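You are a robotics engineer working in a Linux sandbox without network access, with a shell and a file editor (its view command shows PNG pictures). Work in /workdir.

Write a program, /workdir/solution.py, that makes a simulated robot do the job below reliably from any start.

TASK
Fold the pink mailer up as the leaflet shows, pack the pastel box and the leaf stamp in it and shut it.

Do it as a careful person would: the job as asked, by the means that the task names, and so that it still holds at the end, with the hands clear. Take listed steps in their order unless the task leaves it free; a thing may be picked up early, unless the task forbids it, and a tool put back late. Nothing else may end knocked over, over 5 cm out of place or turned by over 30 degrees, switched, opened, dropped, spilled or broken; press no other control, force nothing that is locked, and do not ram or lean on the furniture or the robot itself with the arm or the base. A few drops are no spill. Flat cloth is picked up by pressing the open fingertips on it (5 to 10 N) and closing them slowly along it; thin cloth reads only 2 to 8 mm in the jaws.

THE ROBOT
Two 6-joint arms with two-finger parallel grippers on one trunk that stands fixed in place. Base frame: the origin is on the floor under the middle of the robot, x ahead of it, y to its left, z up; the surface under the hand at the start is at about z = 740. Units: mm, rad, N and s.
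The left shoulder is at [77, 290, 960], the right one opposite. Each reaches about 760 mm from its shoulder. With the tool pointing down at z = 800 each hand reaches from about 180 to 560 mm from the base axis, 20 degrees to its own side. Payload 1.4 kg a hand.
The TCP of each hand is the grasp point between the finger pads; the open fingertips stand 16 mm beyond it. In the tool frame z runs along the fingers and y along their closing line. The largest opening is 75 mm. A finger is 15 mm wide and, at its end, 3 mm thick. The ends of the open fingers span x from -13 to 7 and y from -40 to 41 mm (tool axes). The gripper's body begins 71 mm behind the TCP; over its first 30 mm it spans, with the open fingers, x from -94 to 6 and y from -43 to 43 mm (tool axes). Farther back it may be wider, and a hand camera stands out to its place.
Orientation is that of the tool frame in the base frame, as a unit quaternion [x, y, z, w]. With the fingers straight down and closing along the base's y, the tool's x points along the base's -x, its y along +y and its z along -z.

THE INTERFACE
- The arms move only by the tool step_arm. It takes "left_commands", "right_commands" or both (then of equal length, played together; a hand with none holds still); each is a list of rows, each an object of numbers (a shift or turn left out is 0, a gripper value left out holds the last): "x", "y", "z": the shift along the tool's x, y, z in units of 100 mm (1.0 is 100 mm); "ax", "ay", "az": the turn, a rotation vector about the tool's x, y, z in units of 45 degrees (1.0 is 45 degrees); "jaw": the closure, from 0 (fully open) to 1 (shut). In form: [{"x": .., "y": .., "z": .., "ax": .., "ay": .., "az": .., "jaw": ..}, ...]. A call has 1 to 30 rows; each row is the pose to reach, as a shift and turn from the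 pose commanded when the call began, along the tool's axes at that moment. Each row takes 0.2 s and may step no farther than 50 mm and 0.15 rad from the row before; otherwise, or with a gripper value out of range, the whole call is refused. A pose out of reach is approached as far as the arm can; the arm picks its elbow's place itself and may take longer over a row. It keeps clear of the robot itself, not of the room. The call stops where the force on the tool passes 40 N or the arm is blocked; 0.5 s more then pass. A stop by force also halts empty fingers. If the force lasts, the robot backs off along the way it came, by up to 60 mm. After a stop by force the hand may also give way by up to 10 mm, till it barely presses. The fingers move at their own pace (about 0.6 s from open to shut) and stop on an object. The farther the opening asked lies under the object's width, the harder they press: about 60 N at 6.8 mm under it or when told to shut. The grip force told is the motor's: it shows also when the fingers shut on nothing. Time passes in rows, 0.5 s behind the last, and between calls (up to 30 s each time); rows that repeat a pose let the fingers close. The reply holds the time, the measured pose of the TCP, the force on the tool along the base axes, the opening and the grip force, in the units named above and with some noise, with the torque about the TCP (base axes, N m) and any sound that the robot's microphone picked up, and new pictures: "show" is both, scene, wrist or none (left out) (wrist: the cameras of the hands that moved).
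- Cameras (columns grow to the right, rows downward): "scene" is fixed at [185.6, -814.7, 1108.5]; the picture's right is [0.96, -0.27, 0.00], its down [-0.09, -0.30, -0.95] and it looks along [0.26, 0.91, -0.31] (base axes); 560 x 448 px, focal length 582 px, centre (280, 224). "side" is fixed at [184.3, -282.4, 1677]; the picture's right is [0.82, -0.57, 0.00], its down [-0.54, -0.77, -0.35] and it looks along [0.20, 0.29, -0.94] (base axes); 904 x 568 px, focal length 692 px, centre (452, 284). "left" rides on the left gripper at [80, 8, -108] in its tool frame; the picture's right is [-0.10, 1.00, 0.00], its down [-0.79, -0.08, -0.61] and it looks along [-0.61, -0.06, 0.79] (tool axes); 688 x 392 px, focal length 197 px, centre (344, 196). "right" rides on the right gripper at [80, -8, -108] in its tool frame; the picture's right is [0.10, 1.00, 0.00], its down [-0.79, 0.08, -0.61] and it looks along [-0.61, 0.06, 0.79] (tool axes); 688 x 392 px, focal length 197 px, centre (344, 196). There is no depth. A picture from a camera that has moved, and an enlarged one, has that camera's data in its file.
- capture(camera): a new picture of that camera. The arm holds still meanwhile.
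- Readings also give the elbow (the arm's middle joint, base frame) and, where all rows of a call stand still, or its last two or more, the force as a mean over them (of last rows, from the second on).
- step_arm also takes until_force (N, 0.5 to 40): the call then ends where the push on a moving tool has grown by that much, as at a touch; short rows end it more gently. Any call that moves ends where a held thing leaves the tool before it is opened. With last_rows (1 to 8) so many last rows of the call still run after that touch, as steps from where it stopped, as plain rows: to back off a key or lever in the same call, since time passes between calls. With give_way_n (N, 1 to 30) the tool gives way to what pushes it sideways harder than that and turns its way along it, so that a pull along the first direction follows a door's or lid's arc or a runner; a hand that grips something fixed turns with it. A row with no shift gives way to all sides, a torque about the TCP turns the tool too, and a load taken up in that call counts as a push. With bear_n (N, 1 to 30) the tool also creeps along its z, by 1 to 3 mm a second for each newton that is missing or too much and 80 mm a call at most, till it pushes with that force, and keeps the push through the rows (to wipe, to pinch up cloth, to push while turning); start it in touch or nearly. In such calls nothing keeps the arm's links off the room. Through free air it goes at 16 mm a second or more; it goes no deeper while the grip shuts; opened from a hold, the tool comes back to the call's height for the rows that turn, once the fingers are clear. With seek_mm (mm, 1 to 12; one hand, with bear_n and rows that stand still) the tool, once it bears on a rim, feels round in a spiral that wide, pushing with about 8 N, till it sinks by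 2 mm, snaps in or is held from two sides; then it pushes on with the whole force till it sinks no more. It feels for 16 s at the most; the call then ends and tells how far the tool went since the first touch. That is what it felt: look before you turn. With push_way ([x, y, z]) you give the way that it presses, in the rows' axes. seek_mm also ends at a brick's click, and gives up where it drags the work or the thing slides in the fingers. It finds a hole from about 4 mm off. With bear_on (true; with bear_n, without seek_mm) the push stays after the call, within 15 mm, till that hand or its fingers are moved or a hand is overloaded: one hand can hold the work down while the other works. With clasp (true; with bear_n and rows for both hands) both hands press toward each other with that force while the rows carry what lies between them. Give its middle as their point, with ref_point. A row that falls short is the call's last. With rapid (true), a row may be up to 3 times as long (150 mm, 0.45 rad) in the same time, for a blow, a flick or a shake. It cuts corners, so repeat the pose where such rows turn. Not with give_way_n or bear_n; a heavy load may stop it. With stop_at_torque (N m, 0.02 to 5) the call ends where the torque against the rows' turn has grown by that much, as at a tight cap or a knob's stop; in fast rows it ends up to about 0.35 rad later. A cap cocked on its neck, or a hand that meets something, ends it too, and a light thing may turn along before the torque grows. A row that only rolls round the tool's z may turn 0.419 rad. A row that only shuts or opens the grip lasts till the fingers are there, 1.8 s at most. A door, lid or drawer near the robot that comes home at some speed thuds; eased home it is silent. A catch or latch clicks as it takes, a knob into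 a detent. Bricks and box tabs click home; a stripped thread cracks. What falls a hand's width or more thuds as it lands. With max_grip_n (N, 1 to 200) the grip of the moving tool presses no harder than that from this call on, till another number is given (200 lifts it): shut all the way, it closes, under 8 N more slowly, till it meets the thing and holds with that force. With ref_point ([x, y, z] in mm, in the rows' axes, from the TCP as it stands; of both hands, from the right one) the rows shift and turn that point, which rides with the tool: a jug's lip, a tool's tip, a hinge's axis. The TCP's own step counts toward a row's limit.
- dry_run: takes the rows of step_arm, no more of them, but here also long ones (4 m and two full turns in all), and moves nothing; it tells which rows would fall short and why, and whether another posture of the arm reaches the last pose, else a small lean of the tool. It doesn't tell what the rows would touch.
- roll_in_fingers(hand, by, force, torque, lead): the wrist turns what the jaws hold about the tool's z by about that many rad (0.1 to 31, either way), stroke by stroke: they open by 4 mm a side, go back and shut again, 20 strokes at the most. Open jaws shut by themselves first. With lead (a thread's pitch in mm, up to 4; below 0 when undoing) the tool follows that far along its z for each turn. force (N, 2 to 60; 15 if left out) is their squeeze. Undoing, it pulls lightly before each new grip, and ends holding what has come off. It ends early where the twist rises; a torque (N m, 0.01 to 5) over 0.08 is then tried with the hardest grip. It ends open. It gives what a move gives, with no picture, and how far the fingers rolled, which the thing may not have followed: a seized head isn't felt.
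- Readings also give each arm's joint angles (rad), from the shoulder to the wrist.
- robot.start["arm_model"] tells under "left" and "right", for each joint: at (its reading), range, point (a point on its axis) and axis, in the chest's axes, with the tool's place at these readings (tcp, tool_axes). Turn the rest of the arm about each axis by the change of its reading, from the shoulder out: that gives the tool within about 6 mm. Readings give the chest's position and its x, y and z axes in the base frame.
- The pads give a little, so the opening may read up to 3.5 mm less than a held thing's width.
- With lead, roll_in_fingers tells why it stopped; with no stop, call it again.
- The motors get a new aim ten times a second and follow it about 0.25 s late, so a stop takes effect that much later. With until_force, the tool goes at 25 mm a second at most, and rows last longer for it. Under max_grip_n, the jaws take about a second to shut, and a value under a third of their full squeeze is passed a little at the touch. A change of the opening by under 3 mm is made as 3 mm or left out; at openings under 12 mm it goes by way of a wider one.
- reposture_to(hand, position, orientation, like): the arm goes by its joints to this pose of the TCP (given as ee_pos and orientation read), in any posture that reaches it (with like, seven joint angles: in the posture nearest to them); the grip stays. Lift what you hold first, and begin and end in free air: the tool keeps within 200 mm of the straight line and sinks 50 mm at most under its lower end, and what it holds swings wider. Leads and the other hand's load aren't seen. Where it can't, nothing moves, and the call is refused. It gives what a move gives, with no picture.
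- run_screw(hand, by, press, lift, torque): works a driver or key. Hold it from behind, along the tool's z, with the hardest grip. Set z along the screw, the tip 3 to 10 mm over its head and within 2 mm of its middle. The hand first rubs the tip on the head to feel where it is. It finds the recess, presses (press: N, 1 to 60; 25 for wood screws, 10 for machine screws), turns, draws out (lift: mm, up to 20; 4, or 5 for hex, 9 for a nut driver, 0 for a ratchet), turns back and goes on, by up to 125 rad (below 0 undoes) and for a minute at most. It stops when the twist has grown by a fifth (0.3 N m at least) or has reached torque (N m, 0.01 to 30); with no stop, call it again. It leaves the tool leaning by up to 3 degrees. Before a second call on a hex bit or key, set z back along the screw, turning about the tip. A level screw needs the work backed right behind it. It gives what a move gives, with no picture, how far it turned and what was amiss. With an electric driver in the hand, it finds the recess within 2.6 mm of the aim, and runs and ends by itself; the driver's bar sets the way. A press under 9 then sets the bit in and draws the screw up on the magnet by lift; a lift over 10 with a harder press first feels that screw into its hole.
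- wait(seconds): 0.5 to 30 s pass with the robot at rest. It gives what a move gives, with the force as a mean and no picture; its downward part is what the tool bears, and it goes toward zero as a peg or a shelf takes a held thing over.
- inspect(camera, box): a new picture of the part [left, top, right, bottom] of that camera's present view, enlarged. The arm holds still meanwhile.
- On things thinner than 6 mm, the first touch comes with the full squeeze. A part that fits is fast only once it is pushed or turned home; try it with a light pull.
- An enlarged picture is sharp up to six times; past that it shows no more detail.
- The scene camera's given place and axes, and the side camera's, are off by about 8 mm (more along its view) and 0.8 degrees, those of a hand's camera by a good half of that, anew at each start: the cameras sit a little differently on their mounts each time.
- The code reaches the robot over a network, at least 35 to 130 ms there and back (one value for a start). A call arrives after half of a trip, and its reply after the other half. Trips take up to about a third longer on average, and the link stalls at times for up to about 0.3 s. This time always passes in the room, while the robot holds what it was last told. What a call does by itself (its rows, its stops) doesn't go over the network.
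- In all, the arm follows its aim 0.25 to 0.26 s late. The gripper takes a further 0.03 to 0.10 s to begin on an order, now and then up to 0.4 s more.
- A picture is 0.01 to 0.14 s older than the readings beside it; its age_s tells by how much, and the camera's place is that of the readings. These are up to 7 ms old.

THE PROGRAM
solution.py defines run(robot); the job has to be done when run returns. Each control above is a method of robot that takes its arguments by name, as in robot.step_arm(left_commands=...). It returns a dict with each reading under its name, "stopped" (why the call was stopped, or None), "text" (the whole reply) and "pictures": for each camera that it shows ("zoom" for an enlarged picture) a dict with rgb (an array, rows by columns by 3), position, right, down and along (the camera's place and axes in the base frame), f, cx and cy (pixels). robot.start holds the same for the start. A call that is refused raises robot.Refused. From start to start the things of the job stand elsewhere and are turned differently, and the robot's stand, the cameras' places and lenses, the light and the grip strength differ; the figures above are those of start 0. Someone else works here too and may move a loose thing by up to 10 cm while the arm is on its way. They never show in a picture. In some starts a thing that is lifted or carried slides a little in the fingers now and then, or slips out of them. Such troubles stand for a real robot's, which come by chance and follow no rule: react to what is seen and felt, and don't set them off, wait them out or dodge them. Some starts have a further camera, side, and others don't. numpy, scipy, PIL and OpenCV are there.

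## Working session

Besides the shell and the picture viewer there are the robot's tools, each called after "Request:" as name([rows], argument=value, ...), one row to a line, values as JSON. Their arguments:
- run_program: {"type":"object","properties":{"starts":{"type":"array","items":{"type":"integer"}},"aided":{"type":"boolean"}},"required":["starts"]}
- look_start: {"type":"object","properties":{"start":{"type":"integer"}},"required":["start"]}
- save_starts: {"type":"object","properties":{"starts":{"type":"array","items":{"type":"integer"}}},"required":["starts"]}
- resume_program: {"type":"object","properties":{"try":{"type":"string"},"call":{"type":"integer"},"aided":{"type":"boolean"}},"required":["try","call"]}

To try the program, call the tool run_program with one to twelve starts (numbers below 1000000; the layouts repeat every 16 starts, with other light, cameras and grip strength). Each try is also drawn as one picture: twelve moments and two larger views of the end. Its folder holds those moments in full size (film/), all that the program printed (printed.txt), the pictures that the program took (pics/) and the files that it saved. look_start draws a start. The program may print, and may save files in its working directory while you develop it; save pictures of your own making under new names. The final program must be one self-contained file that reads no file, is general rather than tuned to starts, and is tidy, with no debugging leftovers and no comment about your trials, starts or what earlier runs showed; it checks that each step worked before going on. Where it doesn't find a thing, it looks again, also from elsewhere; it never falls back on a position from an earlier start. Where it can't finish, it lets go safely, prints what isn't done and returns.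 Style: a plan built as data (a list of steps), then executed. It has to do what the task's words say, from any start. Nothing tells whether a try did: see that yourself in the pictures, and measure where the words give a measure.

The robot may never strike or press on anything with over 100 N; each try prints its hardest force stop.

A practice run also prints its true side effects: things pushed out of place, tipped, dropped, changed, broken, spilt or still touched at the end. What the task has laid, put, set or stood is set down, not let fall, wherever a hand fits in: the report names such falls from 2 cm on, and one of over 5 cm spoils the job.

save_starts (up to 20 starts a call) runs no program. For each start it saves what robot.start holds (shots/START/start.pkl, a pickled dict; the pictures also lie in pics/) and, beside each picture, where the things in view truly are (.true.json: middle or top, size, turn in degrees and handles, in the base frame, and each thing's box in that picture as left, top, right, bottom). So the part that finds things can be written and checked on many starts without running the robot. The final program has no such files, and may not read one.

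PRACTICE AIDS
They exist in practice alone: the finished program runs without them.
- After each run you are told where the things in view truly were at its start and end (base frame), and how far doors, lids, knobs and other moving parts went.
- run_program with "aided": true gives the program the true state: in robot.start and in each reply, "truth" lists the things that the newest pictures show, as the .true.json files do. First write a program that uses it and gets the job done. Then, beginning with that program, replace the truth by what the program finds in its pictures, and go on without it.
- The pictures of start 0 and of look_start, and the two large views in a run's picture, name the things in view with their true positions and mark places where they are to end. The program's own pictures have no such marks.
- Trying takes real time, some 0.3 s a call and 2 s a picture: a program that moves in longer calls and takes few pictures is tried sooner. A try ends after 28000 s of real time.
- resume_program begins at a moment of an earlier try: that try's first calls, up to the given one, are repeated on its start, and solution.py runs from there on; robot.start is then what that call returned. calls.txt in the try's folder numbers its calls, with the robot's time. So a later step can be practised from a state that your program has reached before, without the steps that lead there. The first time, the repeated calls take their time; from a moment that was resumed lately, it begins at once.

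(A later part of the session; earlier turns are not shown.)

```bash
cd /workdir; cat dev/j_fold.py
```

```text
# ----------------------------------------------------------------------------------------------
# Holding and moving the mailer
# ----------------------------------------------------------------------------------------------
FRONT, BACK, TUCK = -51.6, 51.6, 212.2      # the creases, along u on the flat blank
INNER, STRIP_END, RIM_HEIGHT = 156.1, 215.7, 66.5
STRIP = ("outer wall", "wall top", "inner wall")
STANDING = 78       # an outer wall stays up this far only with its inner wall's tab caught
TUCKED = 65         # the lid stays down this far only with its tuck flap behind the front wall


def hold_strip(job, name):
    """Press the mailer down by its flat side strip."""
    b, s = job.box, SIDE[name]
    job.go(name, Aim(b.at(-5, s * 160, 80), b.turned(s * 90, 0, -s * 22), 68), Aim(b.at(-5, s * 141, 20)),
           Aim(b.at(-5, s * 141, 6)), Aim(push=-22 * UP), speed=25)


def hold_floor(job, name):
    """Press the mailer down from inside."""
    b, s = job.box, SIDE[name]
    job.go(name, Aim(b.at(-25, s * 190, 120), b.turned(-s * 90, 14, -s * 27), 22), Aim(b.at(-16, s * 48, 100)),
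           Aim(b.at(2, s * 33, 20)), Aim(b.at(5, s * 33, 8)), Aim(push=-16 * UP), speed=25)
    job.check(name, 20, "the hand does not get into the mailer")


def hold_rim(job, name, u=12):
    """Press the mailer down with the back of a finger laid on a finished side wall."""
    b, s = job.box, SIDE[name]
    top = b.at(u, s * 82.5, RIM_HEIGHT + 2)
    job.go(name, Aim(top + b.way(0, s * 60, 30), b.turned(0, 0, -s * 70), 0), Aim(top + 9 * UP), speed=20)
    job.go(name, Aim(top, push=-4 * UP), Aim(), Aim(push=-15 * UP), speed=5)
    job.check(name, 18, "the hand has missed the side wall")


def grip_front(job, name, beside=44, height=42, tilt=42, push=0):
    """Take the front wall by its faces; the outer finger stands it up if it leans outwards."""
    b, s = job.box, SIDE[name]
    R, p = b.turned(-s * 90, 0, -s * tilt), b.at(FRONT, s * beside, height)
    lean = max(61 * math.cos(b.folds["front"] * DEG), 0)
    wide = p - b.way(lean / 2, 0, 0)
    over = wide - R[:, 2] * (80 - height) / -R[2, 2]
    job.go(name, Aim(over + b.way(-10, s * 60, 25), R, 26 + lean), Aim(over), Aim(wide), speed=25)
    job.go(name, Aim(p, gap=26), Aim(gap=CARD, shut=True), Aim(), Aim(), Aim(push=-push * UP),
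           speed=8, hold=2, max_grip_n=40)
    if not 1 < job.arms[name].width < 7:
        raise Trouble("the front wall is not in the fingers")
    return job.arms[name].aim


def stands_right(job, within=(10, 15, 5)):
    return (np.abs(job.box.pose - workplaces(job)[0]) < within).all()


def slide_blank(job):
    """Slide the flat blank to its workplace under a fingertip of each hand."""
    start, goal = job.box.pose, workplaces(job)[0]
    boxes = [Mailer(start + t * (goal - start)) for t in np.linspace(0, 1, 6)]
    tracks = {}
    for name, s in SIDE.items():
        R = attitude(-s * 80, 0, -s * 20)

        def ease(spot):
            points = [b.at(spot[0], s * spot[1], CARD) for b in boxes]
            return min(min(job.arms[name].room(p, R), 0.2, (p[0] - 205) / 200) for p in points) - 2e-4 * abs(spot[0])
        u, v = max([(0, 119), (30, 119), (-30, 119), (0, 185), (82, 108), (-82, 108), (160, 100)], key=ease)
        tracks[name] = [b.at(u, s * v, CARD + tip_depth(R)) for b in boxes]
        job.go(name, Aim(tracks[name][0] + 90 * UP, R, 0), Aim(tracks[name][0] + 8 * UP))
    job.rig.move({n: [Aim(track[0]), Aim(push=-5 * UP)] for n, track in tracks.items()}, speed=5)
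    job.rig.move({n: [Aim(p, push=3.6 * unit(p - q) - 5 * UP) for q, p in zip(track, track[1:])]
                  for n, track in tracks.items()}, speed=8, hold=2)
    job.rig.move({n: [Aim(push=ZERO), Aim(track[-1] + 30 * UP)] for n, track in tracks.items()}, speed=10)
    job.box = boxes[-1]


def drag_mailer(job):
    """Draw the mailer to its workplace by the front wall."""
    b = job.box
    name = "right" if 10 < b.folds["left outer wall"] < STANDING else "left"
    held = grip_front(job, name, height=42 if b.folds[name + " front ear"] > 30 else 25)
    goal = workplaces(job)[0] - (24 * math.cos(b.folds["front"] * DEG), 0, 0)     # the wall will spring back
    boxes = [Mailer(b.pose + t * (goal - b.pose), b.folds) for t in (0.33, 0.67, 1)]
    job.go(name, *[Aim(m.at(*b.local(held.p)), m.axes @ b.axes.T @ held.R) for m in boxes], speed=10, hold=2)
    job.box = boxes[-1]


# ----------------------------------------------------------------------------------------------
# Folding. Card springs back, so each crease is folded well beyond its angle and held there.
# ----------------------------------------------------------------------------------------------
def pushing(box, panel, u, v, under, R, force):
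    """Shut fingertips `under` mm off a panel's outer face, pushing it the way it folds."""
    return Aim(box.at(u, v, -under, panel), R, 0.0, box.way(0, 0, force, panel), 0)


def swung(aim, point, axis, angle, share=1.0):
    """An aim swung round an axis through a point; the tool turns by a share of that angle."""
    return Aim(point + rot(axis * angle * DEG) @ (aim.p - point), rot(axis * share * angle * DEG) @ aim.R)


def raise_front(job):
    """One finger pins the floor behind the crease, the other takes the wall's edge, and the hand
    leans over. Each round leaves the wall higher, till the jaws close on its faces."""
    b = job.box
    name = "right" if b.pose[2] < -15 else "left"
    arm, s, pin = job.arms[name], SIDE[name], b.at(FRONT + 8, 48, CARD)

    def leaning(angle):
        return b.axes @ ry(angle * DEG) @ attitude(-s * 90, 0, -s * 0.8 * max(angle, 0))
    stand_aside(job, OTHER[name])
    job.go(name, Aim(pin + 90 * UP, leaning(0), 75, finger=s), Aim(pin + 6 * UP))
    job.way_back[name] = [Aim(gap=75, finger=s, shut=False), Aim(), Aim(), Aim(pin + b.way(2, 0, 7), leaning(0))]
    for _ in range(5):
        job.rig.settle(name)
        job.go(name, Aim(pin, leaning(-4.5)), Aim(push=-13 * UP), speed=5)
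        job.go(name, Aim(gap=69, shut=True), hold=6, max_grip_n=7)
        job.go(name, Aim(push=-17 * UP), Aim(pin, leaning(20), arm.width), speed=5, max_grip_n=11)
        upright = arm.width < 22
        job.go(name, Aim(pin, leaning(35 if upright else 42), arm.width), speed=5, max_grip_n=40 if upright else 11)
        job.rig.wait(4)
        if arm.width < 12:
            job.go(name, Aim(push=-4 * UP), Aim(pin + 4 * UP, leaning(0), CARD, ZERO), speed=8)
            break
        job.go(name, Aim(gap=min(arm.width + 30, 75), shut=False), Aim(gap=75, push=ZERO), Aim(),
               speed=8, max_grip_n=15)
        job.go(name, Aim(pin + b.way(2, 0, 5), leaning(0)), speed=8, max_grip_n=200)
    job.way_back.clear()


def raise_back(job):
    """Pin the back wall down and swing the floor up by the front wall, which creases the back one."""
    b, axis = job.box, job.box.way(0, 1, 0)
    held = grip_front(job, "left", beside=50, height=8, tilt=35)
    job.go("right", Aim(b.at(85, -70, 70), b.turned(90, -5, 36), 0), Aim(b.at(76, -50, 11), b.turned(90, -17, 36)),
           Aim(b.at(74, -50, 6), push=-16 * UP), speed=25)

    def lifted(*angles):
        return [swung(held, b.at(BACK, 0, CARD / 2), axis, a, 0.12) for a in angles]
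    away = [Aim(push=ZERO), Aim(b.at(100, -110, 70), b.turned(70, 0, 45)), Aim(b.at(90, -230, 120), b.turned(0, 8, 55))]
    job.way_back["right"] = away + [Aim(b.at(10, -180, 120), b.turned(0, 8, 25)), Aim(b.at(0, -175, 6))]    # floor down
    job.go("left", *lifted(15, 30, 45, 60, 75, 90, 105), speed=10)
    job.rig.wait(7)
    job.go("left", *lifted(90, 75, 62), speed=10)
    job.go("right", *away)
    job.go("left", *lifted(45, 30, 15, 0), Aim(push=-8 * UP), speed=10)
    job.way_back.clear()
    job.go("left", *[swung(held, b.at(FRONT, 0, CARD / 2), axis, a) for a in (20, 35, 44)], speed=6, hold=12)
    job.go("left", swung(held, b.at(FRONT, 0, CARD / 2), axis, -20), speed=8)


def set_back(job):
    """Reach under the lid, and push the back wall over as far as its ears let it go."""
    b = job.box
    table = table_of((45, 70, 85, 100, 112, 122, 145), (155, 155, 150, 115, 70, 46, 44), (22, 12, 7, 6, 6, 5, 3),
                     (8, 0, -5, -5, 0, 0, 0), (66, 62, 58, 52, 46, 42, 30), (0.5, 1, 1.2, 1.6, 2.5, 4, 4))

    def at(angle, share=1.0, out=0):
        along, under, ahead, tilt, force = table(angle)
        return pushing(b.folded({"back": angle}), "back", BACK + along - out / 4, -45 - out, under,
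                       b.turned(0, ahead + out / 10, tilt), force * share)

    def low(angle, force, out=0):
        return pushing(b.folded({"back": angle}), "back", BACK + 46, -45 - out, 6, b.turned(0, -5, 45), force)
    first = min(b.folds["back"], 45)
    hold_strip(job, "left")
    job.go("right", at(first, 0, 125), at(first, 0), speed=20)
    job.go("right", *[at(angle) for angle in (58, 70, 85, 100, 112, 122, 132)], speed=10)
    job.go("right", Aim(at(145).p, at(145).R, push=b.way(-4, 0, -13)), speed=4)
    job.rig.wait(9)
    job.go("right", at(135), at(122, 0.6), low(100, 1), low(85, 0), low(68, 0), low(68, 0, 130), speed=14)


def set_front(job):
    """Push the front wall over as far as its ears let it go."""
    b = job.box
    table = table_of((40, 90, 120, 145), (6, 3, 3, 3), (12, 10, 16, 20), (0, 3, 4, 4))

    def at(angle, share=1.0):
        under, ahead, force = table(angle)
        return pushing(b.folded({"front": angle}), "front", FRONT - 44, -50, under,
                       b.turned(90, ahead, 18), force * share)
    first = at(min(b.folds["front"] - 15, 40), 0)
    hold_strip(job, "left")
    job.go("right", Aim(first.p + b.way(-10, -30, 80), first.R), first, speed=25)
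    job.go("right", *[at(angle) for angle in (60, 75, 90, 110, 130)], speed=8)
    job.go("right", Aim(at(145).p, at(145).R, push=b.way(6, 0, -17)), speed=4)
    job.rig.wait(9)
    job.go("right", at(135), at(120, 0.6), at(100, 0.2), at(85, 0), at(65, 0), speed=14)


def fold_ears(job, name):
    """Sweep the two ears of one side round, nearly flat against their walls."""
    b, s = job.box, SIDE[name]
    angles = (-20, -10, 15, 55, 90, 125, 155)
    tables = {
        "back": table_of(angles, (10, 10, 10, 15, 45, 65, 78), (1, -7, -6, 12, 20, 20, 25),
                         (42, 42, 42, 46, 40, 32, 24)),
        "front": table_of(angles, (60, 60, 60, 60, 60, 70, 78), (28, 27, 26, 18, 10, 0, -8),
                          (15, 17, 20, 30, 33, 28, 22))}
    hold_strip(job, OTHER[name])
    for wall, u in (("back", BACK + 13), ("front", FRONT - 13)):
        ear = f"{name} {wall} ear"

        def at(angle, force=1.3):
            roll, ahead, tilt = tables[wall](angle)
            return pushing(b.folded({ear: angle}), ear, u, s * 123, 5, b.turned(s * roll, ahead, -s * tilt), force)
        if b.folds[ear] < 75:
            first, last = at(min(b.folds[ear], 0) - 20, 0), at(75, 0)
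            wide = first.p + b.way(math.copysign(11, u), s * 4, 2)
            job.go(name, Aim(wide + b.way(-15, s * 65, 50), first.R, 0), Aim(wide + b.way(0, s * 35, 5)), Aim(wide))
            job.go(name, *[at(angle) for angle in (-10, 15, 35, 55, 75, 90, 110, 125, 140, 155)], speed=8, hold=12)
            job.go(name, at(125, 0), at(100, 0), last, Aim(last.p + b.way(0, s * 70, 60)), speed=14)


def square_walls(job):
    """Push the front and back walls upright again, so that the ears lie low enough to be covered."""
    b = job.box

    def front(angle, force):
        return pushing(b.folded({"front": angle}), "front", FRONT - 45, 65, 4, b.turned(70, 8, -25), force)

    def back(angle, force, out=0):
        return pushing(b.folded({"back": angle}), "back", BACK + 50, 55 + out, 6, b.turned(0, -5, -45), force)
    hold_strip(job, "right")
    job.go("left", Aim(back(60, 0, 120).p + 40 * UP, back(60, 0).R), back(60, 0, 70), back(60, 0), speed=20)
    job.go("left", back(78, 1), back(94, 4), speed=6, hold=10)
    job.go("left", back(80, 0), back(62, 0), back(62, 0, 80), Aim(b.at(0, 190, 100)), speed=20)
    first = front(50, 0)
    job.go("left", Aim(first.p + b.way(0, 90, 50), first.R), Aim(first.p + b.way(0, 40, 0)), first, speed=20)
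    job.go("left", front(75, 1), front(94, 4), speed=6, hold=10)
    job.go("left", front(80, 0), first, Aim(first.p + b.way(0, 110, 50)), speed=20)


def lift_strip(job, name):
    """Raise a flat side strip by the friction of one pad on its edge, so that it stays off the table."""
    b, s, outer, wall = job.box, SIDE[name], name + " outer wall", name + " inner wall"
    R = b.turned(0, 6, -s * 12)

    def edge(angle, out=0, force=4):
        m = b.folded({outer: angle, name + " wall top": 0, wall: 0})
        return Aim(m.at(-24, s * (STRIP_END + out), 1, wall), push=m.way(0, -s * force, min(angle / 5, 1), wall))
    p = edge(0, 10).p
    job.go(name, Aim(p + 80 * UP, R, 60, finger=s))
    for down, inwards in ((3, 6), (2, 8), (5, 9), (3, 10)):
        job.go(name, Aim(p + 10 * UP))
        job.go(name, Aim(p - UP, push=-(down + 1) * UP), speed=5)
        job.go(name, Aim(edge(0).p - UP, push=edge(0, 0, inwards).push - down * UP), speed=3, hold=2)
        job.go(name, *[edge(angle) for angle in (5, 15, 28, 42)], speed=5, hold=12)
        job.go(name, edge(25, 0, 1), edge(15, 20, 0), speed=10)
        if job.glance(name, between(outer, 0, 24, 2))[outer] > 7:
            return
    raise Trouble("the side strip stays on the table")


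def rolling(box, name, outer, rolled, u, along, under, R, force):
    """Fingertips on a side strip whose inner wall is rolled by that angle from its outer wall."""
    top = np.interp(rolled, (0, 30, 60, 90, 120, 160, 180), (0, 15, 42, 65, 78, 79, 75))
    m = box.folded({name + " outer wall": outer, name + " wall top": top, name + " inner wall": rolled - top})
    return pushing(m, name + " inner wall", u, SIDE[name] * (INNER + along), under, R, force)


def bend_strip(job, name, soft):
    """Reach under a raised side strip, stand its outer wall up and bend its inner wall level. Creases
    that are soft from earlier folding are pushed close by, or the outer wall would stay down."""
    b, s = job.box, SIDE[name]

    def at(outer, rolled, along, tilt, force=1.0, under=2.5):
        return rolling(b, name, outer, rolled, -18 if soft else -16, along, under, b.turned(0, 20, -s * tilt), force)
    first = at(0, 0, 85, 52, 0, -8)
    job.go(name, Aim(first.p + 20 * UP, first.R, 0, ZERO, 0), first, at(0, 0, 48, 52, 0, -8), speed=10)
    if soft:
        job.go(name, at(25, 10, 45, 52), at(45, 10, 25, 52), at(65, 5, 0, 50), at(90, 0, -16, 48, 4), speed=8)
        job.go(name, at(90, 12, 2, 46, 4), at(90, 40, 7, 46, 5), at(90, 66, 10, 46, 6),
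               replace(at(90, 88, 12, 46), push=b.way(0, -s * 2, -7)), speed=4, hold=3)
    else:
        job.go(name, at(25, 10, 45, 52), at(50, 15, 42, 50), at(75, 15, 36, 45), at(89, 25, 30, 45, 1.5),
               at(89, 58, 25, 42, 2.5), at(90, 88, 22, 40, 4), speed=8)
    job.check(name, 15, "the side strip has not bent over")


def flatten_strip(job, name):
    """Hook a side strip that has sprung back, and press it flat till its creases have lost their set."""
    b, s, far = job.box, SIDE[name], OTHER[name]

    def at(v, height, tilt, outwards=0, down=0):
        return Aim(b.at(-12, s * v, height), b.turned(0, 30, s * tilt), 0, b.way(0, s * outwards, -down), 0)
    if far in job.latched:
        hold_rim(job, far, u=-5)
    else:
        hold_strip(job, far)
    job.go(name, at(170, 155, -5), at(35, 145, 12), at(35, 54, 18))
    job.go(name, at(60, 60, 18, 1), at(76, 67, 18, 2), at(100, 65, 15, 2), at(140, 45, 8, 2, 1), at(172, 22, 0, 1, 2),
           at(190, 5, -8, 0, 7), speed=8)
    job.rig.wait(15)
    job.flattened = name
    job.go(name, at(200, 30, -8), at(215, 70, -10), speed=12)


def is_open(job, name):
    """Whether a side strip lies straight enough to be folded from the start, or stands already."""
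    outer, top, inner = (job.box.folds[f"{name} {part}"] for part in STRIP)
    return outer >= STANDING or outer + top + inner < 80


def roll_wall(job, name, soft):
    """The far hand takes the inner wall over and rolls it down, against the near hand outside."""
    b, s, far = job.box, SIDE[name], OTHER[name]

    def at(angle, along=48, force=2.4, u=-6):
        return rolling(b, name, 90, angle, u, along, 2.5, b.turned(s * 8, 32, s * 30), force)
    first, held = at(88, 50, 0, -10), at(105, 49, 2, -10)
    if soft:
        first, held = at(70, 28, 0, -2), replace(at(100, 24, u=-2), push=b.way(0, -s * 1.3, -4))
    job.go(far, Aim(push=ZERO), Aim(job.arms[far].aim.p + b.way(-15, -s * 9, 55)),
           Aim(b.at(-22, -s * 40, 100), first.R, 0), Aim(first.p + 15 * UP))
    job.go(far, first, held, speed=5)
    job.go(name, Aim(push=ZERO, finger=0), Aim(b.at(-14, s * (80 if soft else 64), 76)),
           Aim(b.at(-14, s * 100, 78), b.turned(0, 20, -s * 48), 0), Aim(b.at(-10, s * 100, 50)),
           Aim(b.at(-8, s * 92, 45), push=b.way(0, -s * (2.5 if soft else 1.5), 0)), speed=11 if soft else 8)
    job.check(name, 11, "the side wall has sprung back")
    job.way_back[far] = [Aim(gap=0, finger=0), Aim(b.at(-22, s * 12, 50)), Aim(b.at(-25, -s * 40, 100))]
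    job.go(far, at(122), at(140), *[replace(at(angle, 46), gap=22, finger=s) for angle in (145, 156)], speed=6)
    job.check(far, 14, "the inner wall has not come down")


def seat_wall(job, name):
    """The far hand stands one finger on the floor and opens, which pushes the inner wall home against
    the near hand. That one then presses the wall's top till the tab clicks into its slot."""
    b, s, far = job.box, SIDE[name], OTHER[name]
    top, foot, clicks = b.at(-32, s * 77, RIM_HEIGHT), b.at(1, s * 43, 5.5), job.rig.clicks

    def spread(gap):
        job.go(far, *[Aim(foot, gap=g) for g in np.arange(gap, job.arms[far].aim.gap, -3.5)[::-1] for _ in range(2)],
               speed=3, hold=1, max_grip_n=36)

    def squeeze(force, down):
        job.rig.move({far: Aim(push=b.way(0, s * force, -down)), name: Aim(push=b.way(0, -s * force, 0))}, speed=4)
    job.go(far, Aim(foot + 3 * UP, finger=-s), Aim(foot, push=b.way(0, s, -6)), Aim(push=-16 * UP), speed=4, hold=1)
    job.go(name, Aim(b.at(-6, s * 92, 28)), speed=6)
    squeeze(11, 16)
    spread(50)
    squeeze(0, 19)
    job.go(name, Aim(b.at(-12, s * 101, 50)), Aim(b.at(-24, s * 100, 75)),
           Aim(top + 7 * UP, b.turned(0, 11, -s * 58)), speed=10)
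    for gap, beside in ((55, 0), (60, 3), (None, -2)):
        job.go(name, Aim(top + b.way(0, s * beside, 0), push=-4 * UP), Aim(push=-25 * UP), speed=3, hold=2)
        job.go(far, Aim(gap=job.arms[far].width - 7), speed=3, hold=5, max_grip_n=3)
        if job.rig.clicks > clicks or not gap:
            break
        job.go(name, Aim(push=ZERO), Aim(top + 8 * UP), speed=10)
        spread(gap)
    job.go(far, Aim(foot, gap=12), Aim(push=ZERO), *job.way_back.pop(far), speed=15, max_grip_n=200)


def fold_side(job, name):
    clicks, folds = job.rig.clicks, [job.box.folds[f"{name} {part}"] for part in STRIP]
    soft, job.flattened = job.flattened == name, None
    try:
        if folds[0] < STANDING:
            hold_floor(job, OTHER[name])
            if sum(folds) < 15:
                lift_strip(job, name)
            bend_strip(job, name, soft)
        roll_wall(job, name, soft)
        seat_wall(job, name)
    finally:
        if job.rig.clicks > clicks:
            job.latched.add(name)


def fold_wing(job, name):
    """Sweep a wing round, nearly flat against the lid, which gives way a little meanwhile."""
    b, s, wing = job.box, SIDE[name], name + " wing"
    table = table_of((-25, 15, 55, 90, 125, 170), (0, 6, 8, 4, -1, -4), (117, 117, 118, 117, 116, 115),
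                     (8, 6, 4, 4, 4, 4), (28, 28, 28, 30, 40, 58), (18, 20, 22, 25, 34, 42), (66, 63, 60, 56, 48, 36))

    def at(angle, force=2.3):
        give, v, under, roll, ahead, tilt = table(angle)
        m = b.folded({wing: angle, "lid": b.folds["lid"] + give * min(force, 1)})
        return pushing(m, wing, 152, s * v, under, b.turned(s * roll, ahead, -s * tilt), force)
    grip_front(job, OTHER[name], push=8)
    first, last = at(-25, 0), at(75, 0)
    job.go(name, Aim(first.p + b.way(0, s * 70, 30), first.R, 0), first)
    job.go(name, *[at(angle) for angle in (-5, 15, 35, 55, 75, 90, 110, 125, 140, 155, 168)], speed=8, hold=14)
    job.go(name, at(140, 0), at(120, 0), at(100, 0), last, Aim(last.p + b.way(0, s * 70, 30)), speed=14)


def fold_tuck(job):
    """Take the tuck flap by its faces and curl it over, swinging the lid back to make room. The
    spring that is left in its crease will hold the lid shut."""
    b, slant = job.box, 40 * DEG

    def at(lid, tuck, along=24):
        m = b.folded({"lid": lid, "tuck": tuck})
        z, y = m.way(-math.cos(slant), math.sin(slant), 0, "tuck"), m.way(0, 0, 1, "tuck")
        return Aim(m.at(TUCK + along, -10, CARD / 2, "tuck"), np.c_[np.cross(y, z), y, z])
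    grip_front(job, "left", push=8)
    now = b.folds["lid"], b.folds["tuck"]
    job.go("right", Aim(b.at(20, -170, 240), at(*now).R, 44), at(*now, 75), at(*now))
    job.go("right", Aim(gap=CARD, shut=True), hold=4, max_grip_n=40)
    if not 1 < job.arms["right"].width < 7:
        raise Trouble("the tuck flap is not in the fingers")
    curl = [(-13, 17), (-25, 35), (-35, 52), (-45, 70), (-53, 87), (-60, 105), (-63, 120), (-65, 132)]
    job.way_back["right"] = [Aim(gap=36, shut=False), at(-15, 71), at(-15, 71, 85),
                             Aim(b.at(-40, -160, 200), b.turned(-20, 15, 30))]
    job.go("right", *[at(lid, tuck) for lid, tuck in curl if tuck > now[1]], speed=10)
    job.rig.wait(4)
    job.go("right", at(-58, 112), at(-45, 90), at(-30, 76), at(-15, 71), speed=12)
    job.go("right", *job.way_back.pop("right"), speed=25, max_grip_n=200)


def shut_lid(job):
    """One finger brings the lid down; the other bends the tuck flap in behind the front wall."""
    b, v = job.box, 35

    def axes(angle):
        return b.axes @ ry(-angle * DEG) @ attitude(90, 0, 12)

    def spring(lid):
        return np.clip((lid - b.folds["lid"]) / 10, -0.7, 2.3)

    def behind(lid, angle, back, force=None, gap=75, v=v):
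        m, under = b.folded({"lid": lid}), 0.5 + max(0, back * math.sin((angle - lid) * DEG))
        force = min(spring(lid), 1.6) if force is None else force
        return Aim(m.at(TUCK - back, v, -under, "lid"), axes(angle), gap, m.way(0, 0, force, "lid"), -1)

    def pinch(lid, tuck, back, down):
        m = b.folded({"lid": lid, "tuck": tuck})
        p = m.at(TUCK - back, v, -0.5, "lid")
        span = (p - m.at(TUCK + down, v, -0.5, "tuck")) @ b.axes
        push = m.way(0, 0, spring(lid), "lid") + m.way(0, 0, np.clip((tuck - b.folds["tuck"]) / 3, 0, 4), "tuck")
        return Aim(p, axes(math.degrees(math.atan2(span[2], span[0]))), np.linalg.norm(span), push, -1)
    hold_rim(job, "left")
    lid = b.folds["lid"]
    first = behind(lid - 5, 16, 22, 0, v=-v) if lid < TUCKED else behind(lid - 8, 15, 24, 0, 55)
    job.go("right", Aim(first.p + b.way(0, -110, 62), first.R, first.gap, finger=-1), Aim(first.p + 62 * UP), speed=25)
    job.way_back["right"] = [Aim(gap=75, push=ZERO), Aim(b.at(-26, v, 205), axes(8)), Aim(b.at(-40, -150, 205))]
    job.go("right", first, speed=12)
    if lid < TUCKED:
        job.go("right", *[behind(lid, angle, 22, v=across) for lid, angle, across in
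                          np.linspace((lid, 16, -v), (15, 8, v), 4)[1:]], speed=8)
        job.go("right", behind(30, 4, 20), behind(53, -4, 16), behind(53, -4, 16, gap=58),
               pinch(47, b.folds["tuck"] - 4, 20, 34), speed=6, hold=2)
        job.go("right", pinch(47, 95, 22, 31), pinch(47, 110, 23, 30), pinch(47, 122, 24, 30), speed=4, hold=1)
        job.go("right", pinch(58, 118, 24, 30), pinch(66, 112, 24, 29), pinch(72, 107, 24, 28), speed=4, hold=1)
        job.go("right", Aim(job.arms["right"].aim.p - 0.7 * job.rig.miss("right")), speed=3, hold=2)    # it trails
    job.go("right", behind(73, 25, 24, 3, 50), behind(82, 15, 24, 4, 55), behind(90, 8, 24, 6, 55), speed=4, hold=3)
    job.rig.wait(15)
    job.way_back.clear()
    job.go("right", Aim(push=ZERO), Aim(b.at(-26, v, 110)), Aim(b.at(-40, -150, 130)), speed=20)


def lit_edge(picture, box, lid):
    """How much brighter it is above than below the lid's side edge, if the lid is at this angle."""
    m = box.folded({"back": 90, "lid": lid})
    edge = np.array([m.at(u, SIDE[picture.camera] * 78, 0, "lid") for u in range(145, 208, 3)])
    light = np.log(sample(picture.light, picture.project(edge + np.arange(-9, 7, 0.5)[:, None, None] * UP)) + 8)
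    return np.percentile(light[6:] - light[:-6], 20, axis=1).max()


def is_shut(job):
    """Look from low at both sides: a lid that is ajar shows a slanting edge with shade under it."""
    b = job.box
    if b.folds["lid"] < TUCKED:
        return False
    job.rig.move({n: Aim(b.at(-25, s * 150, 70), b.turned(0, 0, -s * 62)) for n, s in SIDE.items()})
    pictures = [job.picture(name) for name in SIDE]
    job.park()
    level, slanting = (max(lit_edge(p, b, lid) for p in pictures for lid in lids) for lids in ([90], range(72, 85, 2)))
    return slanting < 0.35 * level
```

```bash
cd /workdir; cat dev/h_job.py dev/k_plan.py
```

```text
# ----------------------------------------------------------------------------------------------
# The job's state, and looking
# ----------------------------------------------------------------------------------------------
class Job:
    """The robot, and what it has seen and heard of its work so far."""

    def __init__(self, robot):
        self.rig = Rig(robot)
        self.arms = self.rig.arms
        self.casts = {name: colour_cast(data["rgb"]) for name, data in robot.start["pictures"].items()}
        self.scene = None       # the scene camera's true place and axes
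        self.box = None
        self.table = None       # map of the free table top
        self.things = {}
        self.faces = {}         # by thing: the print on its top
        self.set_down = set()   # the things that a hand has set down, and not lost on the way
        self.latched = set()    # the side walls whose tabs have clicked
        self.flattened = None   # the side strip that was just unfolded for a new try
        self.way_back = {}      # by hand: how to put down what it carries, or to get out of the mailer

    def go(self, name, *aims, **options):
        return self.rig.move({name: list(aims)}, **options)

    def picture(self, camera):
        """A new picture, with the camera's calibrated pose."""
        picture = Picture(self.rig.call("capture", camera=camera)["pictures"][camera], self.casts[camera], camera)
        if camera in self.arms:
            arm, (place, axes) = self.arms[camera], LENS[camera]
            arm.q = inverse(arm.side, picture.p - picture.R @ axes.T @ place, picture.R @ axes.T)
            picture.joints = arm.q, arm.way.copy()
            picture.p, picture.R = arm.lens_at(*picture.joints, arm.errors)
        elif self.scene:
            picture.p, picture.R = self.scene
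        return picture

    def check(self, name, within, otherwise):
        """Make sure that a hand has got to its aim."""
        if np.linalg.norm(self.rig.miss(name)) > within:
            raise Trouble(otherwise)

    def glance(self, name, states):
        """Which of some folds the mailer has, as a hand sees it from where it is."""
        picture = self.picture(name)
        return min(states, key=lambda folds: mismatch([picture], self.box.folded(folds)))

    def let_go(self, name):
        """End a hand's push and its squeeze."""
        arm = self.arms[name]
        if arm.aim.shut or arm.width > arm.aim.gap + 4:
            self.go(name, Aim(push=ZERO, finger=0), Aim(gap=min(arm.width + 22, 75), shut=False),
                    hold=2, speed=10, max_grip_n=200)
        elif arm.aim.push.any():
            self.go(name, Aim(push=ZERO, finger=0), Aim(arm.aim.middle() - 8 * unit(arm.aim.push)), speed=10)

    def in_turn(self, names):
        """The order in which hands move off: a working one, one that holds, one that stands aside."""
        return sorted(names, key=lambda n: (self.arms[n].aim.p[2] > TABLE + 230, np.linalg.norm(self.arms[n].aim.push)))

    def park(self, *names, shift=ZERO):
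        """Draw the hands out along their fingers and bring them to where they see the mailer."""
        x, y = np.clip(self.box.pose[:2], (340, -60), (460, 60)) if self.box else (380, 0)
        for name in self.in_turn(names or SIDE):
            s, arm = SIDE[name], self.arms[name]
            place, R = vec(x - 25, y + s * 200, TABLE + 130) + shift * (1, s, 1), attitude(0, 8, -s * 25)
            if np.linalg.norm(arm.aim.p - place) < 20 and np.allclose(arm.aim.R, R, atol=0.05):
                continue
            self.let_go(name)
            p, back = arm.aim.middle(), -arm.aim.R[:, 2]
            clear = p + back * np.clip((TABLE + 100 - p[2]) / max(back[2], 0.3), 0, 140)
            self.go(name, Aim(clear, finger=0), Aim(place + (clear - place) * (0, 0, 0.5)), Aim(place, R, 0.0),
                    max_grip_n=200)

    def recover(self):
        """After a step was cut short: put down what the hands carry, and draw them clear."""
        for name in self.in_turn(SIDE):
            arm = self.arms[name]
            for upright in (0, 0, 0.6, 1):
                self.rig.anchor(name)
                path = self.way_back.pop(name, [])
                if arm.aim.shut and arm.width < 30 and not any(aim.gap for aim in path):    # it has lost its load
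                    path = [Aim(aim.p + 25 * UP) for aim in path if aim.p[2] > TABLE + 70]
                with suppress(Trouble):
                    if upright:     # it cannot be drawn back as it leans
                        self.let_go(name)
                        path = [Aim(arm.aim.p + 25 * UP, rot(upright * np.cross(UP, arm.aim.R[:, 2])) @ arm.aim.R)]
                    if path:
                        self.go(name, *path, speed=15)
                    self.park(name)
                    break
            self.rig.anchor(name)

    def look(self, expected=None, choices=()):
        """Find how the mailer stands and is folded now, if need be from other places."""
        choices = [[*options, {name: self.box.folds[name] for name in options[0]}] for options in choices]
        for reach, shift in ((25, ZERO), (120, ZERO), (120, vec(-30, 40, 70)), (160, vec(20, -30, 130))):
            self.park(shift=shift)
            pictures = [self.picture(camera) for camera in (*SIDE, *["scene"] * bool(self.scene))]
            box = fit_mailer(pictures, self.box.folded(expected or {}), choices, reach)
            if box:
                self.box = box
                return
        raise Trouble("the mailer is not to be made out")


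# ----------------------------------------------------------------------------------------------
# Calibration
# ----------------------------------------------------------------------------------------------
# Looks at the flat blank for the left hand (mirrored for the right one):
# fingertips ahead of, beside and above the blank's middle; roll, tilt ahead, tilt inwards.
SURVEY = [(60, 90, 150, 0, 0, 0), (20, 30, 110, -45, 20, 10), (-10, -10, 130, -90, 5, 25),
          (-20, 60, 70, -100, -10, 5), (30, 20, 120, -125, 15, 10), (90, 30, 80, -20, 25, 30),
          (100, 90, 140, 35, 15, 10), (60, 130, 70, 10, -10, 20), (0, 70, 190, -60, 0, 30)]


def stand_aside(job, *names):
    job.rig.move({n: Aim(vec(300, SIDE[n] * 330, 980), attitude(-SIDE[n] * 30, 15), 0.0, ZERO, 0, False)
                  for n in names}, speed=40)


def survey(job, name, pose):
    """A hand's pictures of the blank from many sides. Learns the joints' friction on the way."""
    arm, s, pictures, lags = job.arms[name], SIDE[name], [], []
    for ahead, beside, above, roll, forth, inwards in SURVEY:
        R = attitude(s * roll, forth, -s * inwards)
        p = vec(max(pose[0] + ahead, 300), s * max(s * pose[1] + beside, -90), TABLE + above)
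        while arm.room(p, R) < 0.08:
            p += 0.1 * (vec(330, s * 170, p[2]) - p)
            R = R @ rot(0.05 * rotvec(R.T @ attitude(-s * 40, 10, -s * 10)))
        job.go(name, Aim(p, R), speed=40)
        pictures.append(job.picture(name))
        lags.append((arm.way.copy(), arm.lag()))
    arm.learn_friction(*map(np.array, zip(*lags)))
    stand_aside(job, name)
    return pictures


def touch_blank(job, name, box):
    """Where the hand's camera sees its fingertips, and a picture taken as they rest on the card."""
    arm, s = job.arms[name], SIDE[name]
    R = attitude(-s * 45, 8, -s * 8)
    spot = max((box.at(u, s * v, 0) for u in (-25, 0, 25, 80) for v in (0, 40, 110)),
               key=lambda p: min(arm.room(p, R), 0.3, (p[0] - 220) / 200) - 0.001 * np.linalg.norm(p - box.origin))
    job.go(name, Aim(spot + 90 * UP, R), Aim(spot + 25 * UP))
    data = job.rig.call("inspect", camera=name, box=[290, 150, 400, 215])["pictures"]["zoom"]
    ray = fingertip_ray(Picture(data, job.casts[name], name), name)
    job.go(name, Aim(spot - 9 * UP), speed=6)
    picture = job.picture(name)
    job.go(name, Aim(spot + 90 * UP))
    stand_aside(job, name)
    return ray, picture


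def calibrate(job):
    """Learn where the hands and the cameras truly are, from the known outline of the flat blank."""
    job.scene = job.box = job.table = None
    for name in SIDE:
        job.rig.anchor(name)
    stand_aside(job, *SIDE)
    pose, share = find_blank([job.picture(camera) for camera in (*SIDE, "scene")])
    if share < 0.2:
        raise Trouble("no flat mailer is in sight")

    def views_of(pictures):
        seen = [(p, camera_on_blank(p, pose)) for p in pictures]
        return [(p.camera, *p.joints, *view) for p, view in seen if view]

    pictures = [p for name in SIDE for p in survey(job, name, pose)]
    views = views_of(pictures)
    if min(sum(view[0] == name for view in views) for name in SIDE) < 5:
        raise Trouble("too few clear views of the flat mailer")
    pose = fit_arms(job.arms, pose, views, {}, [])[0]
    touched = {name: touch_blank(job, name, Mailer(pose)) for name in SIDE}
    pose, misfit = fit_arms(job.arms, pose, views + views_of([p for _, p in touched.values()]),
                            {name: ray for name, (ray, _) in touched.items() if ray is not None},
                            [(name, *p.joints) for name, (_, p) in touched.items()])
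    scene = camera_on_blank(job.picture("scene"), pose)
    job.box = Mailer(pose)
    job.look()
    if np.percentile(misfit, 85) > 2.5 or np.abs(job.box.pose - pose).max() > 4:
        raise Trouble("the views of the flat mailer disagree")
    origin, axes = placed(pose)
    job.scene = scene and (origin + axes @ scene[0], axes @ scene[1])
    for p in pictures:
        p.p, p.R = job.arms[p.camera].lens_at(*p.joints, job.arms[p.camera].errors)
    job.things = {name: find_thing(name, pictures[::2]) for name in SIZES}
    job.table = free_table(pictures, [(OUTLINE, pose)] + [(t.outline, t.pose) for t in job.things.values() if t])


def calibrated(job):
    return job.table is not None


# ----------------------------------------------------------------------------------------------
# The plan
# ----------------------------------------------------------------------------------------------
@dataclass
class Step:
    what: str
    do: object              # does it, given the job
    done: object            # tells whether it is done, given the job
    expected: dict = None   # the folds that it should leave
    choices: tuple = ()     # the folds that it may leave instead
    needs: tuple = ()       # steps that are done before each try, unless they hold already
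    tries: int = 3


def folded(least, *hinges):
    return lambda job: all(job.box.folds[hinge] >= least for hinge in hinges)


ROOM = Step("make room", make_room, has_room)
SLIDE = Step("square the flat mailer up", slide_blank, partial(stands_right, within=(7, 20, 6)), needs=(ROOM,), tries=4)
DRAG = Step("draw the mailer to its workplace", drag_mailer,
            lambda job: stands_right(job) or job.box.folds["lid"] >= TUCKED, choices=(between("front", 40, 90),))


def ears_step(name):
    ears = [f"{name} {wall} ear" for wall in ("front", "back")]
    return Step(f"fold the {name} ears in", partial(fold_ears, name=name), folded(75, *ears), dict.fromkeys(ears, 87),
                (*[between(ear, -20, 100, 8) for ear in ears], between("front", 70, 90), between("back", 70, 90)),
                (DRAG,))


def side_step(name):
    hinges = [f"{name} {part}" for part in STRIP]
    states = [dict(zip(hinges, angles)) for angles in (
        (0, 0, 0), (7, 0, 0), (14, 1, 1), (25, 5, 5), (18, 18, 4), (18, 18, 18), (30, 25, 15), (45, 5, 5), (45, 20, 10),
        (45, 40, 10), (45, 40, 35), (45, 50, 60), (55, 55, 57), (90, 77, 94), (90, 78, 102), (90, 91, 89))]
    choices = (states, between("front", 70, 90), between("back", 70, 90))
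    flatten = Step(f"flatten the {name} side strip", partial(flatten_strip, name=name), partial(is_open, name=name),
                   states[5], choices, (DRAG, ROOM), tries=2)
    return Step(f"roll the {name} side wall over its ears", partial(fold_side, name=name),
                lambda job: name in job.latched and job.box.folds[hinges[0]] >= STANDING, states[-1],
                choices, (flatten, DRAG, ROOM), tries=5)


def wing_step(name):
    return Step(f"fold the {name} wing", partial(fold_wing, name=name), folded(85, name + " wing"),
                {name + " wing": 95}, (between(name + " wing", -15, 105, 15), between("lid", -20, 20)), (DRAG,))


PLAN = [
    Step("calibrate on the flat mailer", calibrate, calibrated),
    Step("calibrate at the workplace", calibrate, calibrated, needs=(ROOM, SLIDE)),
    Step("raise the front wall", raise_front, folded(55, "front"), {"front": 65}, (between("front", 0, 90),),
         (replace(SLIDE, done=partial(stands_right, within=(20, 30, 12))),), tries=6),
    Step("raise the back wall", raise_back, folded(33, "back"), {"back": 43},
         (between("back", 0, 60), between("front", 10, 90)), (ROOM, DRAG)),
    Step("set the back wall upright", set_back, folded(78, "back"), {"back": 88},
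         (between("back", 30, 100), between("lid", -10, 30), *[between(f"{name} back ear", -30, 0) for name in SIDE]),
         (DRAG,)),
    Step("set the front wall upright", set_front, folded(78, "front"), {"front": 86},
         (between("front", 30, 100), between("back", 70, 100),
          *[between(f"{name} front ear", -20, 0) for name in SIDE]), (DRAG,)),
    ears_step("right"),
    ears_step("left"),
    Step("square the front and back walls", square_walls, folded(80, "front", "back"), {"front": 88, "back": 88},
         (between("front", 70, 90), between("back", 70, 90)), (DRAG,), tries=2),
    side_step("left"),
    side_step("right"),
    wing_step("left"),
    wing_step("right"),
    Step("fold the tuck flap", fold_tuck, folded(56, "tuck"), {"tuck": 70, "lid": -24},
         (between("lid", -40, 10), between("tuck", 0, 90, 15)), (DRAG,)),
    *[Step(f"pack the {what}", partial(pack, what=what), partial(packed, what=what), needs=(ROOM, DRAG), tries=5)
      for what in SIZES],
    Step("shut the lid", shut_lid, is_shut, {"lid": 91, "tuck": 88},
         (between("lid", -30, 90), between("tuck", 60, 105, 15)), (DRAG,)),
]


def attempt(job, step, action):
    """The result of an action, or None if it was cut short."""
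    try:
        return action(job)
    except Trouble as trouble:
        print(f"{step.what}: {trouble}")
        job.recover()


def carry_out(job, step):
    """Do a step, look at the result, and try again while it isn't done. Tells whether it is."""
    for _ in range(step.tries):
        for need in step.needs:
            if calibrated(job) and not need.done(job):
                carry_out(job, need)
        attempt(job, step, step.do)
        if calibrated(job):
            attempt(job, step, Job.park)
            job.look(step.expected, step.choices)
        if attempt(job, step, step.done):
            return True
    return False


def run(robot):
    job = Job(robot)
    for k, step in enumerate(PLAN):
        try:
            if not carry_out(job, step):
                raise Trouble(f"it was not possible to {step.what}")
        except Exception as trouble:
            print(f"Stopped: {trouble}. Not done: " + "; ".join(later.what for later in PLAN[k:]) + ".")
            job.recover()
            return
    print("The mailer is folded, packed and shut.")
```

```bash
cd /workdir; cat runs/093_start245/printed.txt | tail; grep -n "" runs/093_start245/log.txt | sed -n '60,158p' | cut -c1-170
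```

```text
60:[181] LOOK 486,-2,5 err [9.3 6.2 0.7] F=12-0 4s
61:[181]420s STEP 2 raise the front wall
62:[183]   raise_front 10  | L -35,47,6 m 9,0,-5 f -3,1,0 w75.0
63:[188]   raise_front 14 M479,-9,4,0 | L -38,47,7 m 6,-1,3 f -1,1,-14 w74.8
64:[189]   raise_front 15 M477,-9,4,0 | L -55,46,1 m -5,-1,-1 f 1,0,-12 w56.3 F18
65:[190]   raise_front 16 F=40 | L -51,46,3 m -8,-2,1 f 1,0,-15 w55.9 F20
66:[191]   raise_front 18 F=64 | L -46,45,4 m -3,-5,1 f 2,0,-16 w54.8
67:[193]   raise_front 23 F=34 | L -47,45,8 m -3,-2,5 f 0,1,0 w75.0
68:[194]   raise_front 25 M482,-8,3,0 | L -32,48,5 m 9,0,-5 f -3,1,0 w75.0
69:[199]   raise_front 14  | L -45,51,5 m -1,4,1 f -1,0,-13 w74.8
70:[200]   raise_front 15 M480,-8,3,1 F=23 | L -53,50,2 m -8,3,0 f 1,0,-15 w65.1 F19
71:[201]   raise_front 16 M478,-7,3,0 | L -53,51,3 m -5,3,-2 f 1,-1,-16 w55.0 F21
72:[202]   raise_front 18 M487,-1,9,0 F=44 | L -44,50,5 m -1,0,1 f 2,-1,-15 w54.8 F20
73:[204]   raise_front 23 F=34 | L -42,50,8 m 1,2,4 f 0,0,1 w74.8
74:[205]   raise_front 25 M491,-1,9,0 | L -33,49,4 m 9,2,-6 f -3,1,0 w75.0
75:[210]   raise_front 14  | L -35,46,7 m 8,-2,3 f -2,1,-14 w74.8
76:[211]   raise_front 15 M485,-2,8,2 F=22 | L -52,45,2 m 0,-2,0 f 0,0,-13 w51.9
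77:[212]   raise_front 16 M485,-2,8,0 F=48 | L -48,47,4 m -3,-1,1 f 1,0,-16 w50.2 F19
78:[213]   raise_front 18 F=72 | L -41,46,4 m 2,-4,1 f 2,-1,-16 w50.0 F20
79:[215]   raise_front 23 F=40 | L -42,46,8 m 1,-2,4 f 0,0,0 w74.8
80:[216]   raise_front 25 M488,-1,8,0 | L -33,49,4 m 9,1,-6 f -3,1,1 w75.0
81:[221]   raise_front 14  | L -42,51,6 m 2,3,2 f -1,0,-14 w74.5
82:[222]   raise_front 15 M484,0,8,1 F=28 | L -52,50,2 m -4,3,0 f 1,0,-15 w61.1
83:[223]   raise_front 16 M482,0,7,0 F=41 | L -50,51,3 m -3,2,-1 f 0,-1,-15 w53.8 F19
84:[224]   raise_front 18 F=68 | L -44,51,4 m 0,1,0 f 3,-2,-16 w52.3 F18
85:[226]   raise_front 23 F=40 | L -45,50,8 m -1,2,4 f 0,-1,0 w74.8
86:[227]   raise_front 25 M487,-1,6,0 | L -33,48,4 m 9,1,-6 f -3,1,0 w75.0
87:[232] TEXT stopped in row 2 (left hand): the force on the tool passed its limit at 40 N (the readings are from after the stop); the commanded pose is now the measured 
88:[234]   move 25  | L -39,45,5 m 4,-3,2 f -1,0,-6 w74.8
89:[234]   raise_front 14  | L -39,45,5 m 4,-3,2 f -1,0,-6 w74.8
90:[235]   raise_front 15 M478,-3,5,0 F=54 | L -55,44,4 m 8,-4,2 f -1,0,-10 w29.0
91:[236]   raise_front 16 M474,-3,4,3 lo=3 lbe=2 F=103 | L -54,47,3 m 2,-1,-4 f 0,-2,-11 w2.9 F17
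92:[237]   raise_front 18 M473,23,2,15 lt=12 lo=4 lfe=-5 F=118 | L -50,73,22 m -6,25,19 f 9,-9,-3 w2.3 F30
93:[239]   raise_front 21 M493,-13,4,6 lt=0 lo=7 lfe=-11 lbe=7 F=88 ro=3 rt=2 rbe=2 | L -35,36,19 m 9,-12,12 f 0,1,-2 w2.1
94:[240]   let_go 4 M494,-12,4,0 lo=5 F=71 ro=1 | L -41,43,13 m 4,-5,6 f -1,1,1 w24.1
95:[241]   park 11 F=69 | L -34,203,130 m 1,0,0 f 0,0,0
96:[242]   park 11 rt=1 | R -58,-193,132 m 9,2,2 f 0,0,-2
97:[245] LOOK 504,-4,5 err [9.3 6.5 0.9] F=69-0 lbe=7-7 lo=5-5 3s
98:[245]538s STEP 3 draw the mailer to its workplace
99:[246]   grip_front 7  | L -61,42,25 m 2,-2,0 f 0,0,0 w48.1
100:[247]   grip_front 8 M498,-12,4,0 F=90 | L -50,41,25 m 1,-3,0 f 0,0,0 w2.1
101:[248]   drag_mailer 7 M395,-5,-1,1 | L -148,59,27 m 4,-3,2 f 0,1,1 w2.1
102:[249]   let_go 4 M398,-5,-1,0 F=74 | L -48,42,27 m 3,-2,2 f 0,1,1 w24.1
103:[250]   park 11 M400,-1,-2,0 F=69 | L -24,198,130 m 1,-2,0 f 0,1,1
104:[254] LOOK 410,4,-2 err [10.   5.4  0.4] F=69-2 lbe=7-7 lo=5-5 3s
105:[254]561s STEP 3 raise the back wall
106:[255]   grip_front 7  | L -59,49,9 m 4,-1,1 f 0,-1,-2 w50.0
107:[256]   grip_front 8 M403,-3,-3,0 lfe=-7 F=90 | L -49,48,10 m 2,-2,2 f 1,-1,-2 w2.1
108:[257]   raise_back 4  | R 93,-52,4 m 19,-2,-2 f -1,2,-16
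109:[258]   raise_back 11 M457,-4,-4,91 lo=3 lbe=3 F=17 B=91 | L 63,49,109 m -22,-1,9 f 4,-1,-2 w2.1
110:[260]   raise_back 13 M430,-2,-4,59 lbe=5 F=40 B=59 | L 6,51,97 m -3,1,1 f 1,-1,-2 w2.1
111:[261]   raise_back 14 M436,-3,-3,58 B=57 | R 94,-226,120 m 4,4,0 f -1,-1,0
112:[262]   raise_back 15 M406,-3,-2,0 F=89 B=45 | L -47,49,8 m 5,-1,0 f -1,0,-7 w2.1
113:[263]   raise_back 17 M408,-3,-3,7 F=122 | L -39,49,18 m 8,-1,12 f 0,-1,-8 w2.3
114:[264]   raise_back 18 M407,-2,-3,0 F=69 | L -48,50,10 m 6,0,2 f -2,1,-6 w2.1
115:[266]   let_go 4  | L -46,47,13 m 8,-3,5 f -2,2,2 w24.1
116:[270] LOOK 417,3,-2 err [10.1  5.4  1.1] F=68-1 B=44+2 lo=4-4 6s
117:[270]640s STEP 4 set the back wall upright
118:[271]   hold_strip 3 lo=-0 | L -5,145,4 m 0,4,-2 f 0,-1,-22 w67.6 F27
119:[272]   set_back 15  | R 187,-42,101 m 10,3,7 f -1,0,-1
120:[273]   set_back 16 lt=2 lbe=1 B=127 | R 22,-41,50 m -4,4,11 f 0,2,-7
121:[274]   set_back 17 lbe=-6 B=140 rbe=-5 | R 11,-42,39 m -7,3,8 f -1,2,-16
122:[276]   set_back 19 lbe=-8 B=85 rbe=-9 | R 87,-170,45 m 11,5,3 f -1,-1,0
123:[278]   let_go 7 M407,-4,-2,0 lo=4 | L -10,140,14 m -5,-1,0 f 1,0,-2 w68.0
124:[282] LOOK 417,2,-2 err [9.7 6.2 0.4] B=85+1 L=1-1 lbe=-8+2 lo=4-4 rbe=-9+1 5s
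125:[282]693s STEP 5 set the front wall upright
126:[283]   hold_strip 3 lo=-0 | L -6,143,3 m -1,2,-3 f 0,0,-21 w67.6 F27
127:[284]   set_front 11  | R -80,-45,26 m 10,5,2 f 0,0,1
128:[285]   set_front 12 M410,-5,-1,0 F=132 | R -18,-47,40 m 9,3,2 f 2,0,-1
129:[286]   set_front 13 lfe=-12 F=143 rfe=-9 | R -12,-48,32 m 6,2,2 f 5,0,-14 F20
130:[288]   set_front 15 lfe=-14 F=88 rfe=-14 | R -64,-44,44 m 12,6,5 f 0,0,-1
131:[290]   let_go 7 lo=4 | L -6,139,15 m -1,-2,1 f 0,0,-1 w68.0
132:[294] LOOK 420,1,0 err [9.6 5.6 1. ] F=88-0 B=85+1 lfe=-14-0 lo=4-4 rfe=-14-0 3s
133:[294]742s STEP 6 fold the right ears in
134:[295]   hold_strip 3 lo=-0 | L -7,144,3 m -2,3,-3 f 0,0,-21 w67.4 F27
135:[296]   fold_ears 19  | R 97,-116,20 m 10,4,6 f 0,0,-2
136:[298]   fold_ears 20 B=72 rbe=164 | R 44,-47,25 m 14,6,9 f 1,0,0
137:[299]   fold_ears 21 rbe=92 | R 29,-167,80 m 11,4,3 f -2,-3,1
138:[300]   fold_ears 19  | R -78,-111,18 m 12,6,3 f -3,-3,6
139:[302]   fold_ears 20 F=77 rfe=132 | R -20,-46,20 m 10,7,5 f -1,1,-1
140:[303]   fold_ears 21 rfe=58 | R -6,-166,81 m 11,5,5 f -2,-3,2
141:[305]   let_go 7 lo=4 | L -9,141,14 m -4,0,0 f 1,-1,-2 w67.6
142:[309] LOOK 420,0,0 err [9.  5.9 0.2] F=75-1 B=72+1 lo=4-4 rfe=58-1 rbe=92+0 4s
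143:[309]801s STEP 6 fold the right ears in
144:[310]   hold_strip 3 lo=-0 | L -8,143,4 m -3,2,-2 f 0,0,-21 w67.4 F26
145:[311]   fold_ears 19  | R -72,-116,14 m 12,6,3 f -2,-3,5
146:[313]   fold_ears 20 F=74 rfe=135 | R -22,-46,25 m 11,7,5 f -1,0,-1
147:[314]   fold_ears 21 rfe=62 | R -11,-167,87 m 10,5,3 f -2,-3,2
148:[316]   let_go 7 M411,-7,0,0 lo=4 | L -9,139,14 m -4,-2,0 f 0,1,0 w68.0
149:[320] LOOK 420,-1,1 err [9.  5.8 0.5] F=73-0 B=72+1 lo=4-4 rfe=62-1 rbe=92+1 4s
150:[320]839s STEP 6 fold the right ears in
151:[321]   hold_strip 3 lo=-0 | L -8,144,3 m -3,3,-3 f 0,0,-21 w67.2 F28
152:[322]   fold_ears 19  | R -72,-115,13 m 13,7,3 f -5,-5,10
153:[324]   fold_ears 20 F=72 rfe=136 | R -24,-45,27 m 11,8,6 f -1,0,-1
154:[325]   fold_ears 21 rfe=64 | R -11,-167,89 m 11,5,4 f -2,-3,2
155:[327]   let_go 7 lo=4 | L -8,140,13 m -3,-1,-1 f 0,0,-1 w67.6
156:[331] LOOK 421,-2,1 err [9.6 5.9 0.2] F=71-1 B=72+1 lo=4-4 rfe=64-1 rbe=92+1 6s
157:[331] END FAILED 6 not done
158:[335] FINAL M411,-8,1,0 P535,397,749,111,0 L425,-371,749,179,0 li=-0 lt=1 lo=4 lfe=-14 lbe=-8 F=71 lw=1 B=72 L=0 rfe=64 ro=-0 rt=1 ri=0 T=0 rbe=92 rw=1
```

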